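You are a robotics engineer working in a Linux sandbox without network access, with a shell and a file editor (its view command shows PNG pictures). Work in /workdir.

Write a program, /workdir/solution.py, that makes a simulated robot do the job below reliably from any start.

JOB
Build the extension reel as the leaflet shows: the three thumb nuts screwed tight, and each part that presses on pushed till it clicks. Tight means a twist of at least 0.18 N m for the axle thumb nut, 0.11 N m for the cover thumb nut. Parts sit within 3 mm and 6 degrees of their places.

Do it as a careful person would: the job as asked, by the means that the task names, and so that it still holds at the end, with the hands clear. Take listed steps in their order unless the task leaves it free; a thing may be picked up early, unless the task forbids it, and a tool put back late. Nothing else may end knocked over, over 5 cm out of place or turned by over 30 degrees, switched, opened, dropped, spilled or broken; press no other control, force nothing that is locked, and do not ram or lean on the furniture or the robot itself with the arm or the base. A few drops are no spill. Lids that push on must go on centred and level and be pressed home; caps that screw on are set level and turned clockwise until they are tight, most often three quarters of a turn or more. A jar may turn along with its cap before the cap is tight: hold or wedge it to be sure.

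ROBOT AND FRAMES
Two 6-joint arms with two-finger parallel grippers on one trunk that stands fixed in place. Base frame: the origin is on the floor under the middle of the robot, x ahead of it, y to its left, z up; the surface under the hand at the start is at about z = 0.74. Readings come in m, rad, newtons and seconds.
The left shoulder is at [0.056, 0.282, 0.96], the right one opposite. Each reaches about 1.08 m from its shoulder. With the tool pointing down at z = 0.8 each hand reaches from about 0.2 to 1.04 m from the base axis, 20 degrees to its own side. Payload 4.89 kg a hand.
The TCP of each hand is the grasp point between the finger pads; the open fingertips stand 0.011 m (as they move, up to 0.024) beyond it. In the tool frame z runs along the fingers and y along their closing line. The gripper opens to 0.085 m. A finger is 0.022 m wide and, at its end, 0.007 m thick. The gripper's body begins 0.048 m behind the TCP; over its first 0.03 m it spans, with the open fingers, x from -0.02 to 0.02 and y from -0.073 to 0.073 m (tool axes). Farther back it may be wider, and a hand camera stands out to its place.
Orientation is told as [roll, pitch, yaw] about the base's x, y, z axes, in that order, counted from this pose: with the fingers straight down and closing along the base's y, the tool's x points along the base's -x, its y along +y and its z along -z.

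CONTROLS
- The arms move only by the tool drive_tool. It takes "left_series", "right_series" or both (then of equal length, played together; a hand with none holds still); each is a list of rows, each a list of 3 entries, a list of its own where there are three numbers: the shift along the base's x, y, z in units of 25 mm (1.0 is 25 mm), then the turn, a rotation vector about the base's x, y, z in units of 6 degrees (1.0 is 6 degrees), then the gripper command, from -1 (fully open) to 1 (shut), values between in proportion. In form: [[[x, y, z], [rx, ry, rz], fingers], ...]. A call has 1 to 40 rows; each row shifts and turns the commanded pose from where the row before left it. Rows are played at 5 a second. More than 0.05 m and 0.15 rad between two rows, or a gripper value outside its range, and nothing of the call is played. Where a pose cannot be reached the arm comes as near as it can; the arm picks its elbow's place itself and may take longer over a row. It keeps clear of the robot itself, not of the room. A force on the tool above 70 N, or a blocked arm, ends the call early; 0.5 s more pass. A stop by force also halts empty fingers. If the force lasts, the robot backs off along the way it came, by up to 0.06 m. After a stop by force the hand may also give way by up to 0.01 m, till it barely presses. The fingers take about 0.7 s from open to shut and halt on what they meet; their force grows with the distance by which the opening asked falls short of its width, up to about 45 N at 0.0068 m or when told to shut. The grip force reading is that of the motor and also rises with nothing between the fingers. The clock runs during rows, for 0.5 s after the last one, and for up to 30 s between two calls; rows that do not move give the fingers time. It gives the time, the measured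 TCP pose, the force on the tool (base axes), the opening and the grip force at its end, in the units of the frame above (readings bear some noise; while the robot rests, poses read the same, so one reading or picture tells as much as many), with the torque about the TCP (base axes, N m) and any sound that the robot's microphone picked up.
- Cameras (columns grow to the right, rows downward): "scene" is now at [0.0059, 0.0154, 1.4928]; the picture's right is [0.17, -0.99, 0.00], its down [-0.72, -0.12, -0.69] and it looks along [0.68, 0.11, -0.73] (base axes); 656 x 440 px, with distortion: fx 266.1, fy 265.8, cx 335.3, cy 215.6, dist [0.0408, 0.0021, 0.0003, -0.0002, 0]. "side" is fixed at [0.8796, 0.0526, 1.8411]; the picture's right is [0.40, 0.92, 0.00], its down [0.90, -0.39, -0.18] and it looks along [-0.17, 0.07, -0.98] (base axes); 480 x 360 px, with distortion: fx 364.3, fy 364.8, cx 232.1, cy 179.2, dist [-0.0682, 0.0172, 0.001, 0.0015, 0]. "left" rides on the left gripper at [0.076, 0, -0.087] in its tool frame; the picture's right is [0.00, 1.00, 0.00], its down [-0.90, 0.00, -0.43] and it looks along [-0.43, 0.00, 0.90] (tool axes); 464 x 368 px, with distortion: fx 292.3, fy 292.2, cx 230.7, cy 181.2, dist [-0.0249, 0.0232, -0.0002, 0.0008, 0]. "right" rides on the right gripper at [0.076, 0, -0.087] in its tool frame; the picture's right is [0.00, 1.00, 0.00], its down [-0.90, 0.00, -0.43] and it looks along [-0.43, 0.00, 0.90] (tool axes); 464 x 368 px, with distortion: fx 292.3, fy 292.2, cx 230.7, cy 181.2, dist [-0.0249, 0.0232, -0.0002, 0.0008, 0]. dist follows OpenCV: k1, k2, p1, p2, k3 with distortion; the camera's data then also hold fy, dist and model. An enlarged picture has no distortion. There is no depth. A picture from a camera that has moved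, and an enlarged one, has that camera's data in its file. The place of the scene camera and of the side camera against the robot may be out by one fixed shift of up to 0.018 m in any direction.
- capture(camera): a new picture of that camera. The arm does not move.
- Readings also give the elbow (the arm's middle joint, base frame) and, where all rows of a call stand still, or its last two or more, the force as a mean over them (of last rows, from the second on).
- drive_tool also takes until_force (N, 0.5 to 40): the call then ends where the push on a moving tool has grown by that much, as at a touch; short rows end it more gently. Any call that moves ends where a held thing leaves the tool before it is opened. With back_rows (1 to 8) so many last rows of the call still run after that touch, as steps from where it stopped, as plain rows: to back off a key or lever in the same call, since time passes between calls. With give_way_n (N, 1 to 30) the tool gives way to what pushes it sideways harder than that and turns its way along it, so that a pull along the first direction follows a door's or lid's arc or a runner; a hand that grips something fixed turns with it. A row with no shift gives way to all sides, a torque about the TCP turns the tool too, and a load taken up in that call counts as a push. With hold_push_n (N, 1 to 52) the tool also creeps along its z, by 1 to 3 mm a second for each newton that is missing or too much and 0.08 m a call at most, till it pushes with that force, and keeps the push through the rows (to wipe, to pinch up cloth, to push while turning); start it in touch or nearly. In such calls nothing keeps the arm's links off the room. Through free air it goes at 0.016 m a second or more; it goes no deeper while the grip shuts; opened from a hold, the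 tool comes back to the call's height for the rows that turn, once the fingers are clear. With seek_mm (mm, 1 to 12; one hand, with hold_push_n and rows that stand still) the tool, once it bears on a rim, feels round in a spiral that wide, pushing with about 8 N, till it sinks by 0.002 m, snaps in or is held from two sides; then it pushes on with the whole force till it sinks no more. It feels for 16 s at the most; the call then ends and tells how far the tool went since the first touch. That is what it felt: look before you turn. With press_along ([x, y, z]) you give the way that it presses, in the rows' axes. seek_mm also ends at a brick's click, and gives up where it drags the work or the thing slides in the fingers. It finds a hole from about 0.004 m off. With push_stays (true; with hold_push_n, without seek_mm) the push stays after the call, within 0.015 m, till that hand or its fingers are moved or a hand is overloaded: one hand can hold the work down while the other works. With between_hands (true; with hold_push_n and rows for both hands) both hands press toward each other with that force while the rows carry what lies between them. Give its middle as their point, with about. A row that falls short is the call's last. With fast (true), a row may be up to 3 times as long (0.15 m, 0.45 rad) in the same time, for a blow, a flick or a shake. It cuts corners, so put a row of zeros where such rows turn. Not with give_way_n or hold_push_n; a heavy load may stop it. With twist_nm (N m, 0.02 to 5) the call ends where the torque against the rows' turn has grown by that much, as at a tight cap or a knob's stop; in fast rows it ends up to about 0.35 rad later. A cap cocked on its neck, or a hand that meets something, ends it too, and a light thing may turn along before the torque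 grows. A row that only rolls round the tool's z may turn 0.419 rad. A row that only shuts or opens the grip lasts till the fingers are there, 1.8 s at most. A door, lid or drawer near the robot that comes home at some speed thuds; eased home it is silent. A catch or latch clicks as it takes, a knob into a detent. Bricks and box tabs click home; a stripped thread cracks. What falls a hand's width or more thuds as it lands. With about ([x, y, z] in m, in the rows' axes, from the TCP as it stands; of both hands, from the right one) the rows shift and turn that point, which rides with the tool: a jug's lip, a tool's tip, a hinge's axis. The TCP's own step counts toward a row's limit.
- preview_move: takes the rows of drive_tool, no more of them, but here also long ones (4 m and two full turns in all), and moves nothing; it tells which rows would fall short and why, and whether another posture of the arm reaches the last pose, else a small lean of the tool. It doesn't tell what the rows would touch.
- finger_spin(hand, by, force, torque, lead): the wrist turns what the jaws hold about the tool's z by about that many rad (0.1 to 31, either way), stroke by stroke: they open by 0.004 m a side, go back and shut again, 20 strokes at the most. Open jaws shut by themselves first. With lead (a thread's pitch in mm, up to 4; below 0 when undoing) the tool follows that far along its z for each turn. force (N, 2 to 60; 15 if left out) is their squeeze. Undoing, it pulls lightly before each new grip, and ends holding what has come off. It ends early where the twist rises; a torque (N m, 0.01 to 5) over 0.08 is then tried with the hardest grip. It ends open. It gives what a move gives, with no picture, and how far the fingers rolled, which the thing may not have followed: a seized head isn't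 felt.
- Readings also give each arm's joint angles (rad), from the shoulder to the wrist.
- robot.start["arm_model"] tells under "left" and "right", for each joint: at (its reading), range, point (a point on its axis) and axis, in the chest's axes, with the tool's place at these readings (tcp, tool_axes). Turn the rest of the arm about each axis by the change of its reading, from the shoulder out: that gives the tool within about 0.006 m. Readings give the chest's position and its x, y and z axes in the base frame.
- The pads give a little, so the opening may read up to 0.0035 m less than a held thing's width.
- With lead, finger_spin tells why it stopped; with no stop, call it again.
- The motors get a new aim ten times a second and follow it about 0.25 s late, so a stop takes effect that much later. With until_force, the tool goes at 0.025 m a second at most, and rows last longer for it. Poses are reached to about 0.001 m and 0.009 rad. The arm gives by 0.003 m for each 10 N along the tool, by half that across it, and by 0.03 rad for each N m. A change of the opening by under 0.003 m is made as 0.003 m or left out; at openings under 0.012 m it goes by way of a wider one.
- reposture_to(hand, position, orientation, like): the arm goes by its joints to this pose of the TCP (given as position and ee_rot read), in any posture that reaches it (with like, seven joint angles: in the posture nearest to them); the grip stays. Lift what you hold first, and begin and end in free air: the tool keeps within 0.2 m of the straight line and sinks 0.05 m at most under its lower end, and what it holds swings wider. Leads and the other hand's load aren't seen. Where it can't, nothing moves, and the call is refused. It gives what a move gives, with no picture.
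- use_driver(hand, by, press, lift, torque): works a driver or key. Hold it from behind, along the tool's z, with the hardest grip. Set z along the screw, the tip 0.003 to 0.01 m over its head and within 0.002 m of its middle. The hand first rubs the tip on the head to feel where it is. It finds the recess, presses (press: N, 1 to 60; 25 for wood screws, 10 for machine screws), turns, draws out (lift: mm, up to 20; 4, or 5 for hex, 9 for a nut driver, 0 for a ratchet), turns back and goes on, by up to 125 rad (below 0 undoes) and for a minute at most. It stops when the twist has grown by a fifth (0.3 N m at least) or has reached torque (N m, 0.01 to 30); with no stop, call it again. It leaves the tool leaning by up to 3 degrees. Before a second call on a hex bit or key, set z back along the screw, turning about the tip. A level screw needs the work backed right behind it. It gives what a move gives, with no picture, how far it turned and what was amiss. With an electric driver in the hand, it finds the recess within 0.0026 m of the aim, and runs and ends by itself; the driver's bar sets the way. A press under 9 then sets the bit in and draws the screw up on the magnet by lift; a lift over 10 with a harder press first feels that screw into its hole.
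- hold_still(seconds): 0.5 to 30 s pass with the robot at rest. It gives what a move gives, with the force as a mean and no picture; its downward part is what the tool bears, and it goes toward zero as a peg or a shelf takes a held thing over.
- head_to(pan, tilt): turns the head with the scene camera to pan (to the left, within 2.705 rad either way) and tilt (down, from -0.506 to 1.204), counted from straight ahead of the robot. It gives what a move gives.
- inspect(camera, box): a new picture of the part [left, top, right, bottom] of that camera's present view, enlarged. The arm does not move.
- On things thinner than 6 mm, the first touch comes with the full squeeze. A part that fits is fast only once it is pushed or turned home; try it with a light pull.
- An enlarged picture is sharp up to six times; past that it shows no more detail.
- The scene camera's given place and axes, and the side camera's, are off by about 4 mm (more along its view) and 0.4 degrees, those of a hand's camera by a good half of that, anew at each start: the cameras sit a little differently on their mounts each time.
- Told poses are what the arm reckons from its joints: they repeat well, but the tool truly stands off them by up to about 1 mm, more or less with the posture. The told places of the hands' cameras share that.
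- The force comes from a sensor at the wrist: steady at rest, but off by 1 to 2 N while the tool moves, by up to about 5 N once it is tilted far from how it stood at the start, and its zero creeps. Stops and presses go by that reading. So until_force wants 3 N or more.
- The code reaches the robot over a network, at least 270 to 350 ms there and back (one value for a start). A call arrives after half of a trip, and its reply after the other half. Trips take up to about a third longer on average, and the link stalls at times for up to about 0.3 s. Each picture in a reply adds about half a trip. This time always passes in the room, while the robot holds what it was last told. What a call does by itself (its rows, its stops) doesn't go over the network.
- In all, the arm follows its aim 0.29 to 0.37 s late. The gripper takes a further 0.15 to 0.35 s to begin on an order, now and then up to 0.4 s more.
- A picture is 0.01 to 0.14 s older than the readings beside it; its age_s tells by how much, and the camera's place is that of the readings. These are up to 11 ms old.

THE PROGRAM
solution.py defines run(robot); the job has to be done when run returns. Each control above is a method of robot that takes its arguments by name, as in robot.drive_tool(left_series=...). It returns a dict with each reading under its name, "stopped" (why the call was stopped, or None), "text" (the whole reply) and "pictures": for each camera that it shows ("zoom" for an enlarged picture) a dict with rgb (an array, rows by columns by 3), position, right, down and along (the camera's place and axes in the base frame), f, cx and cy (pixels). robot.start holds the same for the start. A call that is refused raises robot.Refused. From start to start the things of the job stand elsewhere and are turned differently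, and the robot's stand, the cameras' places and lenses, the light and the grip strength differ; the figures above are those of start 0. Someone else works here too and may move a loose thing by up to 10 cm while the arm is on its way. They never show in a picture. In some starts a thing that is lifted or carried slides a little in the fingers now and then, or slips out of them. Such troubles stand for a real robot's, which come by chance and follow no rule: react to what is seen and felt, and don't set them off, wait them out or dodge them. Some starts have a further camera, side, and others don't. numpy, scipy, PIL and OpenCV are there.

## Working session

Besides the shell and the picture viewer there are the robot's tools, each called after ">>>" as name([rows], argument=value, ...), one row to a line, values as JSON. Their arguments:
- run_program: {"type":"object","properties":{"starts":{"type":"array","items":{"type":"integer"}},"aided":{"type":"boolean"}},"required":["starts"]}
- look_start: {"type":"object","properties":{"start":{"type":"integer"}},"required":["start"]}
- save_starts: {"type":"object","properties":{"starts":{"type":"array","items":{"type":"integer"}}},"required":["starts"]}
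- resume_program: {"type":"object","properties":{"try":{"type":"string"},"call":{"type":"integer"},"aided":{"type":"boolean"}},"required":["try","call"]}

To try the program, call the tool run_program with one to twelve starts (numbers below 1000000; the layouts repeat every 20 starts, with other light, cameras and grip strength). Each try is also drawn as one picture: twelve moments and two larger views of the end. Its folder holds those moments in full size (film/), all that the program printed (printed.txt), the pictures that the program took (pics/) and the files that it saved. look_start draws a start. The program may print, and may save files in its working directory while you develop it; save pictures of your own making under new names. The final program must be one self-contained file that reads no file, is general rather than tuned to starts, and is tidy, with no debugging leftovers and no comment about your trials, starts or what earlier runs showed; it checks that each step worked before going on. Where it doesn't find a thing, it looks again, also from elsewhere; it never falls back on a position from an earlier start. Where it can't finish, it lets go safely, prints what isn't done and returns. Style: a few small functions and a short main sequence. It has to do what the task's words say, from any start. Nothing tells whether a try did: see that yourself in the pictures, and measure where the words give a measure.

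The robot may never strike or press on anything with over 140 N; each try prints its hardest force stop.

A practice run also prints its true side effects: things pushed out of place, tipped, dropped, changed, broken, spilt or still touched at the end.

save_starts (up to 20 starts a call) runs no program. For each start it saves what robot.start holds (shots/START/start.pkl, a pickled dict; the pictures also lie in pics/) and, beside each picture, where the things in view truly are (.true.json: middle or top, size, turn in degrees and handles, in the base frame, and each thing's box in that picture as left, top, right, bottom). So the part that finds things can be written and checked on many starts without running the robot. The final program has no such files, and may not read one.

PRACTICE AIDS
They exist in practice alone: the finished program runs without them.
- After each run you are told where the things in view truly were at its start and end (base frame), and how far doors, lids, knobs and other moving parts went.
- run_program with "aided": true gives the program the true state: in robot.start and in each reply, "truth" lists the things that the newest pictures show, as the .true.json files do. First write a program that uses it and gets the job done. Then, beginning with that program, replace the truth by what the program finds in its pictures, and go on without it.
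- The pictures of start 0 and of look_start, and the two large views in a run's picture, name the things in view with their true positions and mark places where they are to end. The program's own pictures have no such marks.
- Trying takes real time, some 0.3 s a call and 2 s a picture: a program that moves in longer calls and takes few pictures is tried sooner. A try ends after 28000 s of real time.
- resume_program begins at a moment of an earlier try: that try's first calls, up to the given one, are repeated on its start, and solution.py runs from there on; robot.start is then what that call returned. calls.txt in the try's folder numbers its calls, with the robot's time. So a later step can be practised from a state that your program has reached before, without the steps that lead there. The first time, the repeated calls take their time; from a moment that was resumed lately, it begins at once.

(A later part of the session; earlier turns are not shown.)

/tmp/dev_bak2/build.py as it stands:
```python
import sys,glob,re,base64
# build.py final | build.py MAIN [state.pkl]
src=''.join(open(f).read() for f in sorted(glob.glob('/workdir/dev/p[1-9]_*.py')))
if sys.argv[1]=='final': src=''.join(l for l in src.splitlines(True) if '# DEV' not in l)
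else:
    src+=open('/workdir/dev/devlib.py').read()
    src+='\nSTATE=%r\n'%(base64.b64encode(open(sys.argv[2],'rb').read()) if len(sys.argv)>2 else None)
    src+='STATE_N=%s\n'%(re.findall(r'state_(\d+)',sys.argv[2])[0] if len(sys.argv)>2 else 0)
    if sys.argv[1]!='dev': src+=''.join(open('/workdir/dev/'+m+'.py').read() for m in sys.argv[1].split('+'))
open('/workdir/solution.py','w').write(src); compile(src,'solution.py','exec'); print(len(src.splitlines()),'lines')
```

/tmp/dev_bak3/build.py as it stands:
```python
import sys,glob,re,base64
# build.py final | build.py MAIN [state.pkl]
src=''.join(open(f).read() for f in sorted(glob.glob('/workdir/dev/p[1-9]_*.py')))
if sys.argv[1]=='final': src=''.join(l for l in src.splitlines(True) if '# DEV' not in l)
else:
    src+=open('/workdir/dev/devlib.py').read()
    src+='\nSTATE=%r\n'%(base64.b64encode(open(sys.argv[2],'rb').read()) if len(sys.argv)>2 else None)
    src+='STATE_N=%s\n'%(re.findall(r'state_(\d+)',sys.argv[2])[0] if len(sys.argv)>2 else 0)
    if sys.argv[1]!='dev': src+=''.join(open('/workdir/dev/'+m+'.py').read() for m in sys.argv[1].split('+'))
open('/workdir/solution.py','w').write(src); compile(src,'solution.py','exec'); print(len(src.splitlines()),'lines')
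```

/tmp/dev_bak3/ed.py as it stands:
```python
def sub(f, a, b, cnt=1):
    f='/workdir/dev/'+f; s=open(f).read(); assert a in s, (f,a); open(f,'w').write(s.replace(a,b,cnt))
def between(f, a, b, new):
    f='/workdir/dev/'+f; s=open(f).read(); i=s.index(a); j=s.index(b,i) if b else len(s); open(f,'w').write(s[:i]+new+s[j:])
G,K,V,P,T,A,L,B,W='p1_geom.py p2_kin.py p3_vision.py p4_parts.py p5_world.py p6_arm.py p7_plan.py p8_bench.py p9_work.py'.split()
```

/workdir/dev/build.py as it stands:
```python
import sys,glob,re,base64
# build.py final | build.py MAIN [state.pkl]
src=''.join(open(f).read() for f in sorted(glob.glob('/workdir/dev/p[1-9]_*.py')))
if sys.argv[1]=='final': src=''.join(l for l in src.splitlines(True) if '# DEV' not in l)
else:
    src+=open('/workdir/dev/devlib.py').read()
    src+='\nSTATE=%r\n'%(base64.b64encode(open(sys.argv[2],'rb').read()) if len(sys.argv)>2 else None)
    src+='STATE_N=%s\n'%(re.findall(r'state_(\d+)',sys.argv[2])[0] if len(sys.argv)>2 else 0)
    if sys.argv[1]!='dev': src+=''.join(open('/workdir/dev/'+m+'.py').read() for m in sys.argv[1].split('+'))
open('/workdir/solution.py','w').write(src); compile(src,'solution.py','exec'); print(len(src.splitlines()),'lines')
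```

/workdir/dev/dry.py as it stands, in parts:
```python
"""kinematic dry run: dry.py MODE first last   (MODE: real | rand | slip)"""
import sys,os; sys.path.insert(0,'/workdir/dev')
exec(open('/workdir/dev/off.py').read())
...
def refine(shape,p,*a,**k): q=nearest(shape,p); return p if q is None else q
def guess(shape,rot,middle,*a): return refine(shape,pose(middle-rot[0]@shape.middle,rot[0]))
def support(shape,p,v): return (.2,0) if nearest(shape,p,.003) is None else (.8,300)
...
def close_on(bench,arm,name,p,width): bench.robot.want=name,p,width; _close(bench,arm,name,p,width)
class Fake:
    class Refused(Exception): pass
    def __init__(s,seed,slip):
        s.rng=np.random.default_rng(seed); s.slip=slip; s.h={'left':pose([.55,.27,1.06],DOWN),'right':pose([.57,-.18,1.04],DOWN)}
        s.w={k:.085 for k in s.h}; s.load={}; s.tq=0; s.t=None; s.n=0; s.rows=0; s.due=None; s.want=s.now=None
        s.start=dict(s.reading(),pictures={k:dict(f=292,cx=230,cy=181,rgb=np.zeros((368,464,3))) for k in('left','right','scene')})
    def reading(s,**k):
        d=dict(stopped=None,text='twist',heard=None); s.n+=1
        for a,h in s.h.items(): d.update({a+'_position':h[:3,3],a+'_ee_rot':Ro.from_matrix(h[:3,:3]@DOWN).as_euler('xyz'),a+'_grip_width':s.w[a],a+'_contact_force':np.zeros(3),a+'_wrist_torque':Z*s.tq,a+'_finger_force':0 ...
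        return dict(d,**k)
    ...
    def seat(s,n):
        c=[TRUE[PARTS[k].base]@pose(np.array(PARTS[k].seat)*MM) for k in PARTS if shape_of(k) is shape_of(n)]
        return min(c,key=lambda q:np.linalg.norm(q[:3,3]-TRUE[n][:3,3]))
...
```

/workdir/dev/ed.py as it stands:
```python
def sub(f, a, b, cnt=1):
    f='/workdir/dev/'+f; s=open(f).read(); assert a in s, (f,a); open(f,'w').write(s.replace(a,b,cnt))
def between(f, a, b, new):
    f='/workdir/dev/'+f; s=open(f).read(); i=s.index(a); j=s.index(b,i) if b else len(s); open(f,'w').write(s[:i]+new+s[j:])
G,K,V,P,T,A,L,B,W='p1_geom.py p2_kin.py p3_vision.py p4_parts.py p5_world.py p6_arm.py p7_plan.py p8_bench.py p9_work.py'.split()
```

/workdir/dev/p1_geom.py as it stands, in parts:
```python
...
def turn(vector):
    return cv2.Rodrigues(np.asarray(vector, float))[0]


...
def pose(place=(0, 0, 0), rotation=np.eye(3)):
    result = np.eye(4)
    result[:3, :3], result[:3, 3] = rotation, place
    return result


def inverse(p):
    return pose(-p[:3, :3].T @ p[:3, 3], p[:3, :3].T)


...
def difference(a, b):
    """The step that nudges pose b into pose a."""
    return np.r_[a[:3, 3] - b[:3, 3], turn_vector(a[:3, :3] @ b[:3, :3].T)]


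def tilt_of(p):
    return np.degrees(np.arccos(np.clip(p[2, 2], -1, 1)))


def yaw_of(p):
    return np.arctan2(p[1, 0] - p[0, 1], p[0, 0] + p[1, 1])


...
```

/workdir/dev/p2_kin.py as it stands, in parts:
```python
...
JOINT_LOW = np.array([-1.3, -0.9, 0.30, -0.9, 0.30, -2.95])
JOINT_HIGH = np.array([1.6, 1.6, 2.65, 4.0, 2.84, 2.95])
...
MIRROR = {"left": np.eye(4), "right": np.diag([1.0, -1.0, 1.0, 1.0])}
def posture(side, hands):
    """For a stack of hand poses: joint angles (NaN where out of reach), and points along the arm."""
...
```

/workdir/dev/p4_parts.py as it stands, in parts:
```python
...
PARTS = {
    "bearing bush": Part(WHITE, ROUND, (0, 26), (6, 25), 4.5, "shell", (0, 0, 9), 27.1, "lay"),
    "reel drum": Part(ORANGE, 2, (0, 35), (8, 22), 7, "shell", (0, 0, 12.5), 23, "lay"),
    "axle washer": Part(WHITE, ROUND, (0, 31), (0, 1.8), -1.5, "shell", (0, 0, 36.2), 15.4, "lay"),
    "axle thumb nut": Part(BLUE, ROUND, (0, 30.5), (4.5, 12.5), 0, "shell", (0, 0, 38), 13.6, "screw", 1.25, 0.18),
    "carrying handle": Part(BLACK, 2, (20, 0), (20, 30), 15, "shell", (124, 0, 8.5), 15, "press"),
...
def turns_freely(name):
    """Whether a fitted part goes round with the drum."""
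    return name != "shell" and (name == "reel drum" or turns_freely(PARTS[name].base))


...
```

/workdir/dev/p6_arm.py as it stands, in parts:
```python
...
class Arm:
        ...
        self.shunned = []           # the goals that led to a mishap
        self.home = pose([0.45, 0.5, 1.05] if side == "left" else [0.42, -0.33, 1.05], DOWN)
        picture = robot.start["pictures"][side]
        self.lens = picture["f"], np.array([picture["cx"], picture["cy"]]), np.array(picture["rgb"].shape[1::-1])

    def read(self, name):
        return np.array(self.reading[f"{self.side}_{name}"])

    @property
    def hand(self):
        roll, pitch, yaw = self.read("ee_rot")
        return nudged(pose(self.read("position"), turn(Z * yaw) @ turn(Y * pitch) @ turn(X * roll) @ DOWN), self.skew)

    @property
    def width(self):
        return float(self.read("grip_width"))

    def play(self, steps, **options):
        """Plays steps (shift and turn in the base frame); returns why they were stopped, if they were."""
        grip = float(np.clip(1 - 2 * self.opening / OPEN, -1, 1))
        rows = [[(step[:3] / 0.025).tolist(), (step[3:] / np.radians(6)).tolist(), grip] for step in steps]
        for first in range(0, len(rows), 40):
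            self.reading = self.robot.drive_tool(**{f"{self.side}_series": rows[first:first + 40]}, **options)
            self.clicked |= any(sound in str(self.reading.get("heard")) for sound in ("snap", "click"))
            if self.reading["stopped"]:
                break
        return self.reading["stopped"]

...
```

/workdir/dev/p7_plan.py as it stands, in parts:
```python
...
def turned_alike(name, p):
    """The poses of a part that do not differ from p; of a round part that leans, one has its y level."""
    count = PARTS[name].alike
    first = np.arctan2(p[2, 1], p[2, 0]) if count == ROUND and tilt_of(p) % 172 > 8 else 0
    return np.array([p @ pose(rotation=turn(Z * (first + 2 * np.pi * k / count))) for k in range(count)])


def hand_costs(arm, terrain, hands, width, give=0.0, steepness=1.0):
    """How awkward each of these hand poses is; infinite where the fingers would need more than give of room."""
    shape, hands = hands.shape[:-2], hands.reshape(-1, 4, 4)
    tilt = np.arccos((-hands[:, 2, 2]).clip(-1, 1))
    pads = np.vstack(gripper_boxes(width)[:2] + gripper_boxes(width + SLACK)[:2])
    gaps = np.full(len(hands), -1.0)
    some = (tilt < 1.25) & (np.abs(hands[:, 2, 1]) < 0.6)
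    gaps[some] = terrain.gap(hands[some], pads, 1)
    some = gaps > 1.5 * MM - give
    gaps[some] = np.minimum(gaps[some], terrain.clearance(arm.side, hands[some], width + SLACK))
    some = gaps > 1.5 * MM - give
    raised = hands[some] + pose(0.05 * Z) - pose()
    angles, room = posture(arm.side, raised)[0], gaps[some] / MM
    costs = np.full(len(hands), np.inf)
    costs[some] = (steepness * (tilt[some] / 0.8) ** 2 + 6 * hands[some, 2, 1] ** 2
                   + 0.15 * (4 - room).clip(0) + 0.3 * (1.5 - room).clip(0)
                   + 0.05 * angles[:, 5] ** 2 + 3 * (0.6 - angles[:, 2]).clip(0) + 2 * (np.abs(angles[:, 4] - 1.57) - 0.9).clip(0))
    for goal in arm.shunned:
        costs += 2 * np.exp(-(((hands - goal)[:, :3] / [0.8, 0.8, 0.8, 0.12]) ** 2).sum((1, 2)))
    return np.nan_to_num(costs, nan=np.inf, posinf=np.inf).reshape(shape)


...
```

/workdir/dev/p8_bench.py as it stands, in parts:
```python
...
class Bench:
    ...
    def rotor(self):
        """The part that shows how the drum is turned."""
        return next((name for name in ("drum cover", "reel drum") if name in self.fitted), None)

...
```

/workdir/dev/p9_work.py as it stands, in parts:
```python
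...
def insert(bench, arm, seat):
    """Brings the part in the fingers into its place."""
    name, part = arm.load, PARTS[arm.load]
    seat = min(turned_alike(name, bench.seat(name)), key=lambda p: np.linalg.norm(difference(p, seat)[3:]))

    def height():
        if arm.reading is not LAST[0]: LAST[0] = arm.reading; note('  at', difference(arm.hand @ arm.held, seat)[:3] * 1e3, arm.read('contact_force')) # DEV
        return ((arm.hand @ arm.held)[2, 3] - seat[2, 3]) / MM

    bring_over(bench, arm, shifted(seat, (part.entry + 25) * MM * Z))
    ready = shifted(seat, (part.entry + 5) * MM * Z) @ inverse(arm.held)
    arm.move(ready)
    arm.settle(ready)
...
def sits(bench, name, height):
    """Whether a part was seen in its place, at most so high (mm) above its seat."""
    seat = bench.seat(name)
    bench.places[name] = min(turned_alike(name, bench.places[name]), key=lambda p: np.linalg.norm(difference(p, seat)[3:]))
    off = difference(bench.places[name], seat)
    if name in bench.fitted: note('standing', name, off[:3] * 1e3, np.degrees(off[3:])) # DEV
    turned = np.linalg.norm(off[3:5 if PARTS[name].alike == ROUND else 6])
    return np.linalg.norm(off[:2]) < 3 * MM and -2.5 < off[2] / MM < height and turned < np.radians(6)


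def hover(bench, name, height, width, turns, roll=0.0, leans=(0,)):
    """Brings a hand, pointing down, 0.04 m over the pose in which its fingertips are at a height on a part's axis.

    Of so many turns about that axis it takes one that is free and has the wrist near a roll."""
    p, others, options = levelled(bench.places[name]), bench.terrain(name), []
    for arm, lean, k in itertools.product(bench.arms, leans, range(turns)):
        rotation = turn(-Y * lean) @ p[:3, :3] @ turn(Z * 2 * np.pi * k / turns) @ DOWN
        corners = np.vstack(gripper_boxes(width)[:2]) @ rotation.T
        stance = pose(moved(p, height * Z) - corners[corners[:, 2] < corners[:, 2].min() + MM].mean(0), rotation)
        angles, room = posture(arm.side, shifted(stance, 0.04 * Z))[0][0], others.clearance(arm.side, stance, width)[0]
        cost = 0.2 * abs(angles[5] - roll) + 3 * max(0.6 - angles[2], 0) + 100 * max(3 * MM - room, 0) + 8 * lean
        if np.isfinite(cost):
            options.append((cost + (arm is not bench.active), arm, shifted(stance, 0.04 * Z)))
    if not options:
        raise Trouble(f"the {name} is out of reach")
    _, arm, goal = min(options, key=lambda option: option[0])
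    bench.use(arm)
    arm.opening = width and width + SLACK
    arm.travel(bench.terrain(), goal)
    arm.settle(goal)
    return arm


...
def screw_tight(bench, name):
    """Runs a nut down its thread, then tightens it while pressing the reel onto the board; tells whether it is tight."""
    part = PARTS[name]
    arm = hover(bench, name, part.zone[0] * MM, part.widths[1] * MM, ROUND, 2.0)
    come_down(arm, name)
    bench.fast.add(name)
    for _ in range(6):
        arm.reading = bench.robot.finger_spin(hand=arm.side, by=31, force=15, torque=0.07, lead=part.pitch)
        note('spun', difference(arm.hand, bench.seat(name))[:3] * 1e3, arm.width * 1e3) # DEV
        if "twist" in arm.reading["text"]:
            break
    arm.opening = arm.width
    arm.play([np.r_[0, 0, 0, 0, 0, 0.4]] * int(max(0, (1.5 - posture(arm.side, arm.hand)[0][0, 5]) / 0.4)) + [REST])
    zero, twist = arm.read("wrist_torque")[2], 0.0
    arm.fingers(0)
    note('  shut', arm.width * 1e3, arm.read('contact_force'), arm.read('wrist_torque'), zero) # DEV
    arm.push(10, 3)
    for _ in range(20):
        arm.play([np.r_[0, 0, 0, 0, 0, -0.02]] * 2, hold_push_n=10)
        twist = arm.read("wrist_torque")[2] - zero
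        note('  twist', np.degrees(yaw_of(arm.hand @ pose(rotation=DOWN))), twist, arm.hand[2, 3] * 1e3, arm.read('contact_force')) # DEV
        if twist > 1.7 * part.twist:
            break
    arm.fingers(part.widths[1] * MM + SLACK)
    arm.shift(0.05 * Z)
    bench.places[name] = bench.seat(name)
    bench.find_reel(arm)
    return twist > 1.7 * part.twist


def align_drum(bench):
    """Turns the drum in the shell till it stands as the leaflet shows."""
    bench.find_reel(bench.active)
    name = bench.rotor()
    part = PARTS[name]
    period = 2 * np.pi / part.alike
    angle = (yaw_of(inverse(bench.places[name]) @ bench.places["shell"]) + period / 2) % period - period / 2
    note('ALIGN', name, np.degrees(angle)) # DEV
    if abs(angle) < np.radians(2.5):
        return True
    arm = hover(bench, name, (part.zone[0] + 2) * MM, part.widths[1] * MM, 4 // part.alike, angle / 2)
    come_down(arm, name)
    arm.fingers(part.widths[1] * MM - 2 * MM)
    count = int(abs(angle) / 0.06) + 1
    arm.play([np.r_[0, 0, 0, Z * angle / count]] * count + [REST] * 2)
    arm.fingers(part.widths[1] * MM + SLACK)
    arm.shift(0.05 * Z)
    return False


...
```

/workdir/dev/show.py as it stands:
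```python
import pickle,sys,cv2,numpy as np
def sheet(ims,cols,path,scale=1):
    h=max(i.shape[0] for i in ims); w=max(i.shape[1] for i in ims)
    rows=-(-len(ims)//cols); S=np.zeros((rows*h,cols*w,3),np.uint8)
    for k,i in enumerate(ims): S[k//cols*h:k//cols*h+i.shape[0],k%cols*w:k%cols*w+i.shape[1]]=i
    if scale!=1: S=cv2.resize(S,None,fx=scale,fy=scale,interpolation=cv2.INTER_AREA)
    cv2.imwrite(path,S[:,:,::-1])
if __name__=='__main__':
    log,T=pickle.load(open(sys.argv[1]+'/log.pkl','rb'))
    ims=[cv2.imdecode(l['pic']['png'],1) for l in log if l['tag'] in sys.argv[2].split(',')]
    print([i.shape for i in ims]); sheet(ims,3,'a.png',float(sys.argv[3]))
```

```bash
cd /workdir/dev && cat > /tmp/e1.py <<'EOF'
import sys; sys.path.insert(0,'/workdir/dev')
from ed import *
sub(W,"cost = 0.2 * abs(angles[5] - roll) +","cost = 0.2 * abs(angles[5] * MIRROR[arm.side][1, 1] - roll) +")
sub(W,"int(max(0, (1.5 - posture(arm.side, arm.hand)[0][0, 5]) / 0.4))","int(max(0, (1.5 - arm.roll) / 0.4))")
sub(A,'''    def play(self''','''    @property
    def roll(self):
        """The wrist's angle, counted to the left with the fingers pointing down."""
        return self.read("joint angles")[-1] * MIRROR[self.side][1, 1]

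    def play(self''')
sub(W,'''    part = PARTS[name]
    period = 2 * np.pi / part.alike
    angle = (yaw_of(inverse(bench.places[name]) @ bench.places["shell"]) + period / 2) % period - period / 2
''','''    part = PARTS[name]
    bench.places[name] = most_like(name, bench.places[name], bench.places["shell"])
    angle = yaw_of(inverse(bench.places[name]) @ bench.places["shell"])
''')
sub(W,"4 // part.alike, angle / 2)","4 // part.alike, -angle / 2)")
sub(W,"    seat = min(turned_alike(name, bench.seat(name)), key=lambda p: np.linalg.norm(difference(p, seat)[3:]))\n","    seat = most_like(name, bench.seat(name), seat)\n")
sub(W,"    bench.places[name] = min(turned_alike(name, bench.places[name]), key=lambda p: np.linalg.norm(difference(p, seat)[3:]))\n","    bench.places[name] = most_like(name, bench.places[name], seat)\n")
sub(L,'''def hand_costs(''','''def most_like(name, p, other):
    """Of the poses that do not differ from p, the one that is turned most like the other."""
    return max(turned_alike(name, p), key=lambda q: np.trace(q[:3, :3].T @ other[:3, :3]))


def hand_costs(''')
# fake
sub('dry.py',"a+'_finger_force':0})","a+'_finger_force':0,a+'_joint angles':[rawroll(a,h)]})")
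sub('dry.py',"class Fake:","""def rawroll(a,h):
    JOINT_LOW[:]-=9; JOINT_HIGH[:]+=9; r=posture(a,h)[0][0,5]; JOINT_LOW[:]=LO0; JOINT_HIGH[:]=HI0; return r
LO0,HI0=JOINT_LOW.copy(),JOINT_HIGH.copy()
_al=align_drum
def align_drum(bench):
    r=bench.robot
    if r.rng.random()<.5 and not getattr(r,'spun',0):
        spin(r.rng.uniform(-3,3)*r.rng.random()); r.t=None
    ok=_al(bench); r.spun=not ok
    if not ok: spin(yaw_of(inverse(bench.places[bench.rotor()])@TRUE['shell'])); r.t=None
    return ok
def spin(a):
    ch=TRUE['shell']@pose(rotation=turn(Z*a))@inverse(TRUE['shell'])
    for n in PARTS:
        if turns_freely(n) and np.linalg.norm((TRUE[n]-TRUE['shell'])[:2,3])<.075 and TRUE[n][2,3]<.83 and tilt_of(TRUE[n])<2 and (n=='reel drum' or TRUE[n][2,3]>.79): TRUE[n]=ch@TRUE[n]
class Fake:""")
sub('dry.py',"def guess(shape,rot,middle,*a): return refine(shape,pose(middle-rot[0]@shape.middle,rot[0]))","def guess(shape,rot,middle,*a): r=rot[len(rot)//2]; return refine(shape,pose(middle-r@shape.middle,r))")
EOF
python3 /tmp/e1.py && python3 build.py dev && export OMP_NUM_THREADS=1 && timeout 500 python3 dry.py real "[9,11,14,16,3,15]"; grep -h "joint angles" -r /workdir/runs/016_start40/*.txt | head -3; ls /workdir/runs/016_start40 | head -20
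```

```text
1802 lines
9: 697 calls 19 plans 40s 
11: 646 calls 16 plans 35s 
14: 679 calls 18 plans 39s 
16: 661 calls 17 plans 34s 
3: 672 calls 16 plans 38s 
15: 715 calls 20 plans 36s 
calls.txt
film
film.png
notes.txt
pics
printed.txt
s_0128_000.jpg
s_0132_001.jpg
s_0140_002.jpg
s_0151_003.jpg
s_0151_004.jpg
s_0155_005.jpg
s_0159_006.jpg
s_0167_007.jpg
s_0178_008.jpg
s_0178_009.jpg
s_0182_010.jpg
s_0186_011.jpg
s_0194_012.jpg
s_0206_013.jpg
```

```bash
cd /workdir/dev && export OMP_NUM_THREADS=1 && rm -rf /tmp/devA && cp -r /workdir/dev /tmp/devA && (nohup sh -c 'python3 dry.py rand 100 140 > /tmp/rand1.txt 2>&1; python3 dry.py slip 200 230 > /tmp/slip1.txt 2>&1' >/dev/null 2>&1 &) ; (nohup sh -c 'for i in 1 2 3 4 5 6; do sleep 200; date; ps aux --sort=-%cpu | head -6 | cut -c1-150; done > /tmp/ps.txt' >/dev/null 2>&1 &); sleep 5; head -c 600 off.py
```

```text
import pickle,sys,time,glob
sys.path.insert(0,'/workdir/dev')
from show import sheet
exec(''.join(open(f).read() for f in sorted(glob.glob('/workdir/dev/p[1-9]_*.py'))))
np.set_printoptions(precision=2,suppress=True,linewidth=200)
RUNS=sorted(glob.glob('/workdir/runs/00[67]_start*'),key=lambda r:r[-2:])
def load(r):
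    log,T=pickle.load(open(r+'/log.pkl','rb'))
    b=np.array([t for t in T if 'board' in t['name']][0]['centre'])*[1,1,0]+[0,0,.752]
    return log,T,b
def mk(l,mount=np.eye(4),width=.085):
    p=dict(l['pic']); p['rgb']=cv2.imdecode(p['png'],1); v=View(p,mount); v.rgb=p['rgb']
  
```

>>> run_program(starts=[61,62,64,65,66,67,68,69,71,73,74,75])

```text
start 61: the program ran to its end; ended at 2377 s after 811 calls; force stops 0; side effects: none; picture: runs/017_start61/film.png
truly, at the start (base frame, m): bearing bush middle [0.909, 0.326, 0.761], turned 79.0 degrees; reel drum middle [0.793, 0.2, 0.781], turned -90.0 degrees; axle washer middle [0.783, 0.337, 0.761], turned -90.0 degrees; drum cover middle [0.788, -0.245, 0.763], turned -90.0 degrees; axle thumb nut middle [0.644, 0.143, 0.759], turned -34.0 degrees; lead guide middle [0.62, 0.419, 0.746], turned -163.0 degrees; cover thumb nut middle [0.656, -0.182, 0.764], turned -70.0 degrees; cover thumb nut middle [0.722, -0.433, 0.752], turned -28.0 degrees; thermal cutout middle [0.664, -0.445, 0.748], turned -109.0 degrees; reset button middle [0.685, -0.379, 0.758], turned -61.0 degrees; socket module middle [0.616, 0.332, 0.766], turned 50.0 degrees; crank grip middle [0.576, -0.431, 0.75], turned -129.0 degrees; carrying handle middle [0.862, -0.474, 0.756], turned -89.0 degrees; reel shell middle [0.753, -0.02, 0.778], turned -90.0 degrees; reel parts board middle [0.748, -0.02, 0.755], turned -90.0 degrees
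truly, at the end (base frame, m): bearing bush middle [0.746, -0.018, 0.774], turned 39.0 degrees; reel drum middle [0.746, -0.018, 0.793], turned -159.0 degrees; axle washer middle [0.746, -0.018, 0.789], turned -126.0 degrees; drum cover middle [0.747, -0.019, 0.817], turned -160.0 degrees; axle thumb nut middle [0.746, -0.018, 0.797], turned -70.0 degrees; lead guide middle [0.641, -0.011, 0.779], turned -94.0 degrees; cover thumb nut middle [0.726, 0.034, 0.823], turned -101.0 degrees; cover thumb nut middle [0.766, -0.071, 0.823], turned -41.0 degrees; thermal cutout middle [0.809, 0.004, 0.826], turned -160.0 degrees; reset button middle [0.809, 0.004, 0.84], turned -100.0 degrees; socket module middle [0.747, -0.019, 0.825], turned -159.0 degrees; crank grip middle [0.682, -0.043, 0.827], turned 107.0 degrees; carrying handle middle [0.869, -0.027, 0.779], turned -94.0 degrees

start 62: the program ran to its end; ended at 2377 s after 799 calls; force stops 0; side effects: none; picture: runs/017_start62/film.png
truly, at the start (base frame, m): bearing bush middle [0.707, 0.353, 0.753], turned 19.0 degrees; reel drum middle [0.762, 0.135, 0.781], turned -169.0 degrees; axle washer middle [0.733, 0.287, 0.761], turned -90.0 degrees; drum cover middle [0.738, -0.295, 0.763], turned -90.0 degrees; axle thumb nut middle [0.62, 0.056, 0.759], turned -109.0 degrees; lead guide middle [0.876, 0.292, 0.746], turned 163.0 degrees; cover thumb nut middle [0.632, -0.429, 0.764], turned -118.0 degrees; cover thumb nut middle [0.809, -0.441, 0.764], turned 36.0 degrees; thermal cutout middle [0.69, -0.486, 0.748], turned 5.0 degrees; reset button middle [0.676, -0.413, 0.758], turned 112.0 degrees; socket module middle [0.802, 0.28, 0.766], turned 4.0 degrees; crank grip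 middle [0.632, -0.499, 0.75], turned -174.0 degrees; carrying handle middle [0.588, -0.39, 0.772], turned -90.0 degrees; reel shell middle [0.703, -0.07, 0.778], turned -90.0 degrees; reel parts board middle [0.698, -0.07, 0.755], turned -90.0 degrees
truly, at the end (base frame, m): bearing bush middle [0.693, -0.071, 0.774], turned -91.0 degrees; reel drum middle [0.693, -0.071, 0.793], turned -79.0 degrees; axle washer middle [0.692, -0.071, 0.789], turned -110.0 degrees; drum cover middle [0.694, -0.072, 0.817], turned -79.0 degrees; axle thumb nut middle [0.692, -0.071, 0.797], turned -71.0 degrees; lead guide middle [0.589, -0.088, 0.779], turned -80.0 degrees; cover thumb nut middle [0.748, -0.061, 0.823], turned -87.0 degrees; cover thumb nut middle [0.638, -0.082, 0.823], turned 71.0 degrees; thermal cutout middle [0.682, -0.007, 0.826], turned -79.0 degrees; reset button middle [0.682, -0.007, 0.84], turned 157.0 degrees; socket module middle [0.694, -0.072, 0.825], turned -79.0 degrees; crank grip middle [0.707, -0.141, 0.827], turned -17.0 degrees; carrying handle middle [0.815, -0.049, 0.779], turned 100.0 degrees

start 64: the program ran to its end; ended at 2540 s after 910 calls; force stops 0; side effects: none; picture: runs/017_start64/film.png
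truly, at the start (base frame, m): bearing bush middle [0.889, 0.462, 0.753], turned 82.0 degrees; reel drum middle [0.639, 0.27, 0.781], turned 160.0 degrees; axle washer middle [0.783, 0.387, 0.761], turned -90.0 degrees; drum cover middle [0.802, -0.176, 0.763], turned 94.0 degrees; axle thumb nut middle [0.697, 0.446, 0.747], turned -125.0 degrees; lead guide middle [0.916, 0.281, 0.746], turned -14.0 degrees; cover thumb nut middle [0.754, -0.421, 0.752], turned -63.0 degrees; cover thumb nut middle [0.943, -0.25, 0.752], turned 94.0 degrees; thermal cutout middle [0.947, -0.317, 0.748], turned 42.0 degrees; reset button middle [0.627, -0.087, 0.758], turned -46.0 degrees; socket module middle [0.624, 0.428, 0.766], turned -7.0 degrees; crank grip middle [0.677, -0.343, 0.763], turned 25.0 degrees; carrying handle middle [0.623, -0.187, 0.762], turned -177.0 degrees; reel shell middle [0.753, 0.03, 0.778], turned -90.0 degrees; reel parts board middle [0.748, 0.03, 0.755], turned -90.0 degrees; reel leaflet middle [1.023, 0.03, 0.873], turned -90.0 degrees
truly, at the end (base frame, m): bearing bush middle [0.742, 0.023, 0.774], turned 65.0 degrees; reel drum middle [0.742, 0.022, 0.793], turned 110.0 degrees; axle washer middle [0.743, 0.023, 0.789], turned -120.0 degrees; drum cover middle [0.742, 0.022, 0.817], turned -70.0 degrees; axle thumb nut middle [0.742, 0.023, 0.797], turned 106.0 degrees; lead guide middle [0.638, 0.015, 0.779], turned -86.0 degrees; cover thumb nut middle [0.689, 0.003, 0.823], turned -4.0 degrees; cover thumb nut middle [0.794, 0.041, 0.823], turned 120.0 degrees; thermal cutout middle [0.72, 0.084, 0.826], turned 109.0 degrees; reset button middle [0.72, 0.084, 0.84], turned -92.0 degrees; socket module middle [0.742, 0.022, 0.825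], turned -70.0 degrees; crank grip middle [0.767, -0.043, 0.827], turned -31.0 degrees; carrying handle middle [0.866, 0.033, 0.779], turned -86.0 degrees
Stopped, as all attempts at this step came to nothing. Not done: turning the drum straight.

start 65: the program ran to its end; ended at 2252 s after 741 calls; force stops 0; side effects: none; picture: runs/017_start65/film.png
truly, at the start (base frame, m): bearing bush middle [0.487, 0.124, 0.761], turned 38.0 degrees; reel drum middle [0.693, 0.2, 0.781], turned -90.0 degrees; axle washer middle [0.683, 0.337, 0.761], turned -90.0 degrees; drum cover middle [0.688, -0.245, 0.763], turned -90.0 degrees; axle thumb nut middle [0.49, 0.237, 0.754], turned -80.0 degrees; lead guide middle [0.809, 0.377, 0.754], turned -83.0 degrees; cover thumb nut middle [0.615, -0.449, 0.752], turned -58.0 degrees; cover thumb nut middle [0.816, -0.301, 0.752], turned 2.0 degrees; thermal cutout middle [0.752, -0.456, 0.748], turned 113.0 degrees; reset button middle [0.502, -0.357, 0.758], turned -9.0 degrees; socket module middle [0.655, 0.4, 0.761], turned -167.0 degrees; crank grip middle [0.824, -0.337, 0.75], turned -17.0 degrees; carrying handle middle [0.521, -0.443, 0.75], turned -1.0 degrees; reel shell middle [0.653, -0.02, 0.778], turned -90.0 degrees; reel parts board middle [0.648, -0.02, 0.755], turned -90.0 degrees
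truly, at the end (base frame, m): bearing bush middle [0.648, -0.014, 0.774], turned -29.0 degrees; reel drum middle [0.648, -0.014, 0.793], turned -99.0 degrees; axle washer middle [0.648, -0.013, 0.789], turned -132.0 degrees; drum cover middle [0.649, -0.013, 0.817], turned -99.0 degrees; axle thumb nut middle [0.647, -0.013, 0.797], turned -114.0 degrees; lead guide middle [0.544, 0.003, 0.779], turned -99.0 degrees; cover thumb nut middle [0.593, -0.005, 0.823], turned 5.0 degrees; cover thumb nut middle [0.704, -0.022, 0.823], turned 61.0 degrees; thermal cutout middle [0.659, 0.052, 0.826], turned -100.0 degrees; reset button middle [0.659, 0.052, 0.84], turned 31.0 degrees; socket module middle [0.649, -0.013, 0.825], turned -99.0 degrees; crank grip middle [0.638, -0.082, 0.827], turned -62.0 degrees; carrying handle middle [0.77, -0.033, 0.779], turned 81.0 degrees

start 66: the program ran to its end; ended at 2166 s after 738 calls; force stops 0; side effects: none; picture: runs/017_start66/film.png
truly, at the start (base frame, m): bearing bush middle [0.669, 0.186, 0.765], turned 130.0 degrees; reel drum middle [0.843, 0.25, 0.781], turned -90.0 degrees; axle washer middle [0.833, 0.387, 0.761], turned -90.0 degrees; drum cover middle [0.838, -0.195, 0.763], turned -90.0 degrees; axle thumb nut middle [0.739, 0.449, 0.747], turned -36.0 degrees; lead guide middle [0.848, 0.443, 0.753], turned 36.0 degrees; cover thumb nut middle [0.651, -0.294, 0.764], turned -139.0 degrees; cover thumb nut middle [0.993, -0.239, 0.752], turned -106.0 degrees; thermal cutout middle [0.802, -0.401, 0.748], turned 95.0 degrees; reset button middle [0.701, -0.415, 0.746], turned 117.0 degrees; socket module middle [0.67, 0.46, 0.76], turned 68.0 degrees; crank grip middle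 [0.734, -0.317, 0.763], turned 47.0 degrees; carrying handle middle [0.688, -0.29, 0.772], turned -90.0 degrees; reel shell middle [0.803, 0.03, 0.778], turned -90.0 degrees; reel parts board middle [0.798, 0.03, 0.755], turned -90.0 degrees
truly, at the end (base frame, m): bearing bush middle [0.793, 0.023, 0.774], turned 131.0 degrees; reel drum middle [0.794, 0.023, 0.793], turned -87.0 degrees; axle washer middle [0.793, 0.022, 0.789], turned -106.0 degrees; drum cover middle [0.794, 0.022, 0.817], turned -87.0 degrees; axle thumb nut middle [0.793, 0.023, 0.797], turned -153.0 degrees; lead guide middle [0.689, 0.019, 0.779], turned -88.0 degrees; cover thumb nut middle [0.738, 0.02, 0.823], turned -97.0 degrees; cover thumb nut middle [0.85, 0.026, 0.823], turned -83.0 degrees; thermal cutout middle [0.791, 0.088, 0.826], turned -87.0 degrees; reset button middle [0.791, 0.088, 0.84], turned 168.0 degrees; socket module middle [0.794, 0.022, 0.825], turned -87.0 degrees; crank grip middle [0.798, -0.047, 0.827], turned 99.0 degrees; carrying handle middle [0.917, 0.027, 0.779], turned -88.0 degrees

start 67: the program ran to its end; ended at 2119 s after 712 calls; force stops 0; side effects: none; picture: runs/017_start67/film.png
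truly, at the start (base frame, m): bearing bush middle [0.802, 0.5, 0.753], turned 26.0 degrees; reel drum middle [0.743, 0.3, 0.781], turned -90.0 degrees; axle washer middle [0.733, 0.437, 0.761], turned -90.0 degrees; drum cover middle [0.738, -0.145, 0.763], turned -90.0 degrees; axle thumb nut middle [0.573, 0.5, 0.747], turned -31.0 degrees; lead guide middle [0.628, 0.271, 0.758], turned 159.0 degrees; cover thumb nut middle [0.56, -0.106, 0.764], turned -157.0 degrees; cover thumb nut middle [0.553, -0.152, 0.764], turned -148.0 degrees; thermal cutout middle [0.615, -0.191, 0.76], turned 138.0 degrees; reset button middle [0.876, -0.304, 0.746], turned 118.0 degrees; socket module middle [0.589, 0.405, 0.766], turned 12.0 degrees; crank grip middle [0.68, -0.35, 0.75], turned -108.0 degrees; carrying handle middle [0.558, -0.29, 0.762], turned 150.0 degrees; reel shell middle [0.703, 0.08, 0.778], turned -90.0 degrees; reel parts board middle [0.698, 0.08, 0.755], turned -90.0 degrees
truly, at the end (base frame, m): bearing bush middle [0.688, 0.069, 0.774], turned -106.0 degrees; reel drum middle [0.689, 0.069, 0.793], turned -95.0 degrees; axle washer middle [0.688, 0.069, 0.789], turned -131.0 degrees; drum cover middle [0.689, 0.07, 0.817], turned -95.0 degrees; axle thumb nut middle [0.688, 0.07, 0.797], turned -146.0 degrees; lead guide middle [0.584, 0.08, 0.779], turned -96.0 degrees; cover thumb nut middle [0.633, 0.075, 0.823], turned -139.0 degrees; cover thumb nut middle [0.745, 0.064, 0.823], turned -138.0 degrees; thermal cutout middle [0.695, 0.135, 0.826], turned -95.0 degrees; reset button middle [0.695, 0.135, 0.84], turned 159.0 degrees; socket module middle [0.689, 0.07, 0.825], turned -95.0 degrees; crank grip middle [0.683, 0.0, 0.827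], turned 59.0 degrees; carrying handle middle [0.812, 0.058, 0.779], turned 84.0 degrees

start 68: the program ran to its end; ended at 978 s after 382 calls; force stops 0; side effects: none; picture: runs/017_start68/film.png
truly, at the start (base frame, m): bearing bush middle [0.63, 0.269, 0.765], turned -150.0 degrees; reel drum middle [0.793, 0.15, 0.781], turned -90.0 degrees; axle washer middle [0.783, 0.287, 0.761], turned -90.0 degrees; drum cover middle [0.788, -0.295, 0.763], turned -90.0 degrees; axle thumb nut middle [0.61, 0.337, 0.754], turned -169.0 degrees; lead guide middle [0.801, 0.356, 0.746], turned 48.0 degrees; cover thumb nut middle [0.603, -0.266, 0.764], turned 102.0 degrees; cover thumb nut middle [0.861, -0.492, 0.75], turned -179.0 degrees; thermal cutout middle [0.676, -0.501, 0.748], turned -47.0 degrees; reset button middle [0.888, -0.41, 0.758], turned 105.0 degrees; socket module middle [0.645, 0.14, 0.766], turned -170.0 degrees; crank grip middle [0.717, -0.502, 0.75], turned -162.0 degrees; carrying handle middle [0.616, -0.362, 0.762], turned -141.0 degrees; reel shell middle [0.753, -0.07, 0.778], turned -90.0 degrees; reel parts board middle [0.748, -0.07, 0.755], turned -90.0 degrees
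truly, at the end (base frame, m): bearing bush middle [0.743, -0.07, 0.774], turned -167.0 degrees; reel drum middle [0.743, -0.07, 0.793], turned -89.0 degrees; axle washer middle [0.776, 0.24, 0.753], turned -114.0 degrees; drum cover middle [0.788, -0.295, 0.763], turned -90.0 degrees; axle thumb nut middle [0.61, 0.337, 0.754], turned -169.0 degrees; lead guide middle [0.801, 0.356, 0.746], turned 48.0 degrees; cover thumb nut middle [0.603, -0.266, 0.764], turned 102.0 degrees; cover thumb nut middle [0.861, -0.492, 0.75], turned -179.0 degrees; thermal cutout middle [0.676, -0.501, 0.748], turned -47.0 degrees; reset button middle [0.888, -0.41, 0.758], turned 105.0 degrees; socket module middle [0.645, 0.14, 0.766], turned -170.0 degrees; crank grip middle [0.717, -0.502, 0.75], turned -162.0 degrees; carrying handle middle [0.616, -0.362, 0.762], turned -141.0 degrees
Stopped, as all attempts at this step came to nothing. Not done: fitting the axle washer, fitting the axle thumb nut, fi

start 69: the program ran to its end; ended at 2299 s after 777 calls; force stops 0; side effects: none; picture: runs/017_start69/film.png
truly, at the start (base frame, m): bearing bush middle [0.869, 0.249, 0.759], turned 6.0 degrees; reel drum middle [0.743, 0.2, 0.781], turned -90.0 degrees; axle washer middle [0.733, 0.337, 0.761], turned -90.0 degrees; drum cover middle [0.738, -0.245, 0.763], turned -90.0 degrees; axle thumb nut middle [0.57, 0.142, 0.759], turned 131.0 degrees; lead guide middle [0.882, 0.365, 0.746], turned -154.0 degrees; cover thumb nut middle [0.562, -0.193, 0.764], turned -166.0 degrees; cover thumb nut middle [0.588, -0.23, 0.764], turned -90.0 degrees; thermal cutout middle [0.619, -0.348, 0.76], turned 30.0 degrees; reset button middle [0.603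, -0.188, 0.758], turned 49.0 degrees; socket module middle [0.635, 0.412, 0.76], turned 32.0 degrees; crank grip middle [0.87, -0.439, 0.75], turned -106.0 degrees; carrying handle middle [0.752, -0.456, 0.75], turned -160.0 degrees; reel shell middle [0.703, -0.02, 0.778], turned -90.0 degrees; reel parts board middle [0.698, -0.02, 0.755], turned -90.0 degrees; reel leaflet middle [0.978, -0.014, 0.873], turned -92.0 degrees
truly, at the end (base frame, m): bearing bush middle [0.694, -0.021, 0.774], turned 35.0 degrees; reel drum middle [0.694, -0.021, 0.793], turned -93.0 degrees; axle washer middle [0.694, -0.021, 0.789], turned -138.0 degrees; drum cover middle [0.694, -0.021, 0.817], turned -94.0 degrees; axle thumb nut middle [0.693, -0.02, 0.797], turned 76.0 degrees; lead guide middle [0.589, -0.012, 0.779], turned -94.0 degrees; cover thumb nut middle [0.75, -0.024, 0.823], turned -148.0 degrees; cover thumb nut middle [0.638, -0.018, 0.823], turned -48.0 degrees; thermal cutout middle [0.699, 0.045, 0.826], turned 86.0 degrees; reset button middle [0.699, 0.045, 0.84], turned 65.0 degrees; socket module middle [0.694, -0.021, 0.825], turned -94.0 degrees; crank grip middle [0.69, -0.09, 0.827], turned 76.0 degrees; carrying handle middle [0.817, -0.029, 0.779], turned 86.0 degrees

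start 71: the program ran to its end; ended at 2342 s after 780 calls; force stops 0; side effects: none; picture: runs/017_start71/film.png
truly, at the start (base frame, m): bearing bush middle [0.735, 0.446, 0.76], turned 52.0 degrees; reel drum middle [0.743, 0.25, 0.781], turned -90.0 degrees; axle washer middle [0.733, 0.387, 0.761], turned -90.0 degrees; drum cover middle [0.738, -0.195, 0.763], turned -90.0 degrees; axle thumb nut middle [0.621, 0.308, 0.759], turned 155.0 degrees; lead guide middle [0.642, 0.429, 0.758], turned -132.0 degrees; cover thumb nut middle [0.554, -0.13, 0.764], turned 116.0 degrees; cover thumb nut middle [0.618, -0.274, 0.764], turned 67.0 degrees; thermal cutout middle [0.89, -0.208, 0.748], turned 169.0 degrees; reset button middle [0.702, -0.363, 0.758], turned -4.0 degrees; socket module middle [0.554, 0.232, 0.766], turned 2.0 degrees; crank grip middle [0.689, -0.415, 0.75], turned -179.0 degrees; carrying handle middle [0.594, -0.346, 0.762], turned 21.0 degrees; reel shell middle [0.703, 0.03, 0.778], turned -90.0 degrees; reel parts board middle [0.698, 0.03, 0.755], turned -90.0 degrees
truly, at the end (base frame, m): bearing bush middle [0.691, 0.023, 0.774], turned -82.0 degrees; reel drum middle [0.691, 0.022, 0.793], turned 42.0 degrees; axle washer middle [0.692, 0.022, 0.789], turned -127.0 degrees; drum cover middle [0.69, 0.022, 0.817], turned 42.0 degrees; axle thumb nut middle [0.692, 0.023, 0.797], turned 138.0 degrees; lead guide middle [0.587, 0.027, 0.779], turned -93.0 degrees; cover thumb nut middle [0.653, 0.064, 0.823], turned -95.0 degrees; cover thumb nut middle [0.728, -0.019, 0.823], turned -125.0 degrees; thermal cutout middle [0.642, -0.022, 0.826], turned -138.0 degrees; reset button middle [0.642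, -0.022, 0.84], turned 117.0 degrees; socket module middle [0.69, 0.022, 0.825], turned 42.0 degrees; crank grip middle [0.742, 0.069, 0.827], turned -88.0 degrees; carrying handle middle [0.815, 0.017, 0.779], turned 87.0 degrees

start 73: the program ran to its end; ended at 2752 s after 911 calls; force stops 0; side effects: none; picture: runs/017_start73/film.png
truly, at the start (base frame, m): bearing bush middle [0.924, 0.361, 0.753], turned -167.0 degrees; reel drum middle [0.793, 0.2, 0.781], turned -90.0 degrees; axle washer middle [0.783, 0.337, 0.761], turned -90.0 degrees; drum cover middle [0.788, -0.245, 0.763], turned -90.0 degrees; axle thumb nut middle [0.814, 0.4, 0.747], turned 11.0 degrees; lead guide middle [0.599, 0.249, 0.758], turned -170.0 degrees; cover thumb nut middle [0.92, -0.319, 0.752], turned -119.0 degrees; cover thumb nut middle [0.6, -0.237, 0.764], turned -76.0 degrees; thermal cutout middle [0.601, -0.381, 0.76], turned -143.0 degrees; reset button middle [0.712, -0.497, 0.746], turned 140.0 degrees; socket module middle [0.619, 0.175, 0.766], turned -113.0 degrees; crank grip middle [0.658, -0.171, 0.763], turned 121.0 degrees; carrying handle middle [0.774, -0.373, 0.762], turned -172.0 degrees; reel shell middle [0.753, -0.02, 0.778], turned -90.0 degrees; reel parts board middle [0.748, -0.02, 0.755], turned -90.0 degrees
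truly, at the end (base frame, m): bearing bush middle [0.737, -0.03, 0.774], turned 141.0 degrees; reel drum middle [0.737, -0.03, 0.793], turned -104.0 degrees; axle washer middle [0.736, -0.029, 0.789], turned -132.0 degrees; drum cover middle [0.737, -0.03, 0.817], turned -104.0 degrees; axle thumb nut middle [0.736, -0.03, 0.797], turned -124.0 degrees; lead guide middle [0.635, -0.004, 0.779], turned -104.0 degrees; cover thumb nut middle [0.791, -0.044, 0.823], turned -95.0 degrees; cover thumb nut middle [0.683, -0.016, 0.823], turned -66.0 degrees; thermal cutout middle [0.753, 0.034, 0.826], turned 76.0 degrees; reset button middle [0.753, 0.034, 0.84], turned -175.0 degrees; socket module middle [0.619, 0.175, 0.766], turned -113.0 degrees; crank grip middle [0.72, -0.098, 0.828], turned 99.0 degrees; carrying handle middle [0.856, -0.06, 0.779], turned -104.0 degrees
Stopped, as all attempts at this step came to nothing. Not done: fitting the crank grip, fitting the socket module, turn

start 74: the program ran to its end; ended at 1469 s after 607 calls; force stops 0; side effects: none; picture: runs/017_start74/film.png
truly, at the start (base frame, m): bearing bush middle [0.606, 0.171, 0.765], turned -157.0 degrees; reel drum middle [0.743, 0.25, 0.781], turned -90.0 degrees; axle washer middle [0.733, 0.387, 0.761], turned -90.0 degrees; drum cover middle [0.738, -0.195, 0.763], turned -90.0 degrees; axle thumb nut middle [0.65, 0.413, 0.759], turned -100.0 degrees; lead guide middle [0.86, 0.314, 0.753], turned -141.0 degrees; cover thumb nut middle [0.555, -0.124, 0.764], turned 57.0 degrees; cover thumb nut middle [0.705, -0.392, 0.752], turned -21.0 degrees; thermal cutout middle [0.658, -0.403, 0.748], turned 116.0 degrees; reset button middle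 [0.669, -0.449, 0.746], turned 124.0 degrees; socket module middle [0.563, 0.439, 0.764], turned -15.0 degrees; crank grip middle [0.81, -0.424, 0.75], turned -95.0 degrees; carrying handle middle [0.572, -0.345, 0.762], turned -12.0 degrees; reel shell middle [0.703, 0.03, 0.778], turned -90.0 degrees; reel parts board middle [0.698, 0.03, 0.755], turned -90.0 degrees
truly, at the end (base frame, m): bearing bush middle [0.691, 0.029, 0.774], turned -165.0 degrees; reel drum middle [0.691, 0.029, 0.793], turned -89.0 degrees; axle washer middle [0.691, 0.029, 0.789], turned -125.0 degrees; drum cover middle [0.738, -0.195, 0.763], turned -90.0 degrees; axle thumb nut middle [0.691, 0.029, 0.797], turned -135.0 degrees; lead guide middle [0.862, 0.314, 0.753], turned -142.0 degrees; cover thumb nut middle [0.555, -0.124, 0.764], turned 57.0 degrees; cover thumb nut middle [0.705, -0.392, 0.752], turned -21.0 degrees; thermal cutout middle [0.658, -0.403, 0.748], turned 116.0 degrees; reset button middle [0.669, -0.449, 0.746], turned 124.0 degrees; socket module middle [0.563, 0.441, 0.763], turned -13.0 degrees; crank grip middle [0.81, -0.424, 0.75], turned -95.0 degrees; carrying handle middle [0.721, 0.269, 0.769], turned -180.0 degrees
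Stopped, as all attempts at this step came to nothing. Not done: fitting the carrying handle, fitting the lead guide, tu

start 75: the program ran to its end; ended at 2456 s after 830 calls; force stops 0; side effects: none; picture: runs/017_start75/film.png
truly, at the start (base frame, m): bearing bush middle [0.701, 0.41, 0.753], turned -97.0 degrees; reel drum middle [0.843, 0.2, 0.781], turned -90.0 degrees; axle washer middle [0.833, 0.337, 0.761], turned -90.0 degrees; drum cover middle [0.838, -0.245, 0.763], turned -90.0 degrees; axle thumb nut middle [0.847, 0.396, 0.747], turned 63.0 degrees; lead guide middle [0.903, 0.389, 0.754], turned 178.0 degrees; cover thumb nut middle [0.958, -0.286, 0.752], turned 81.0 degrees; cover thumb nut middle [0.884, -0.441, 0.752], turned 89.0 degrees; thermal cutout middle [0.801, -0.458, 0.748], turned 15.0 degrees; reset button middle [0.748, -0.461, 0.747], turned 178.0 degrees; socket module middle [0.66, 0.164, 0.766], turned 39.0 degrees; crank grip middle [0.976, -0.375, 0.75], turned 0.0 degrees; carrying handle middle [0.67, -0.271, 0.762], turned -19.0 degrees; reel shell middle [0.803, -0.02, 0.778], turned -90.0 degrees; reel parts board middle [0.798, -0.02, 0.755], turned -90.0 degrees
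truly, at the end (base frame, m): bearing bush middle [0.793, -0.028, 0.774], turned -170.0 degrees; reel drum middle [0.793, -0.028, 0.793], turned -27.0 degrees; axle washer middle [0.792, -0.028, 0.789], turned -105.0 degrees; drum cover middle [0.793, -0.028, 0.817], turned -27.0 degrees; axle thumb nut middle [0.792, -0.027, 0.797], turned -60.0 degrees; lead guide middle [0.688, -0.031, 0.779], turned -88.0 degrees; cover thumb nut middle [0.768, -0.078, 0.823], turned 164.0 degrees; cover thumb nut middle [0.818, 0.022, 0.823], turned -116.0 degrees; thermal cutout middle [0.734, 0.001, 0.826], turned 153.0 degrees; reset button middle [0.734, 0.001, 0.84], turned 134.0 degrees; socket module middle [0.793, -0.028, 0.825], turned -27.0 degrees; crank grip middle [0.855, -0.06, 0.827], turned -62.0 degrees; carrying handle middle [0.916, -0.023, 0.779], turned -88.0 degrees
```

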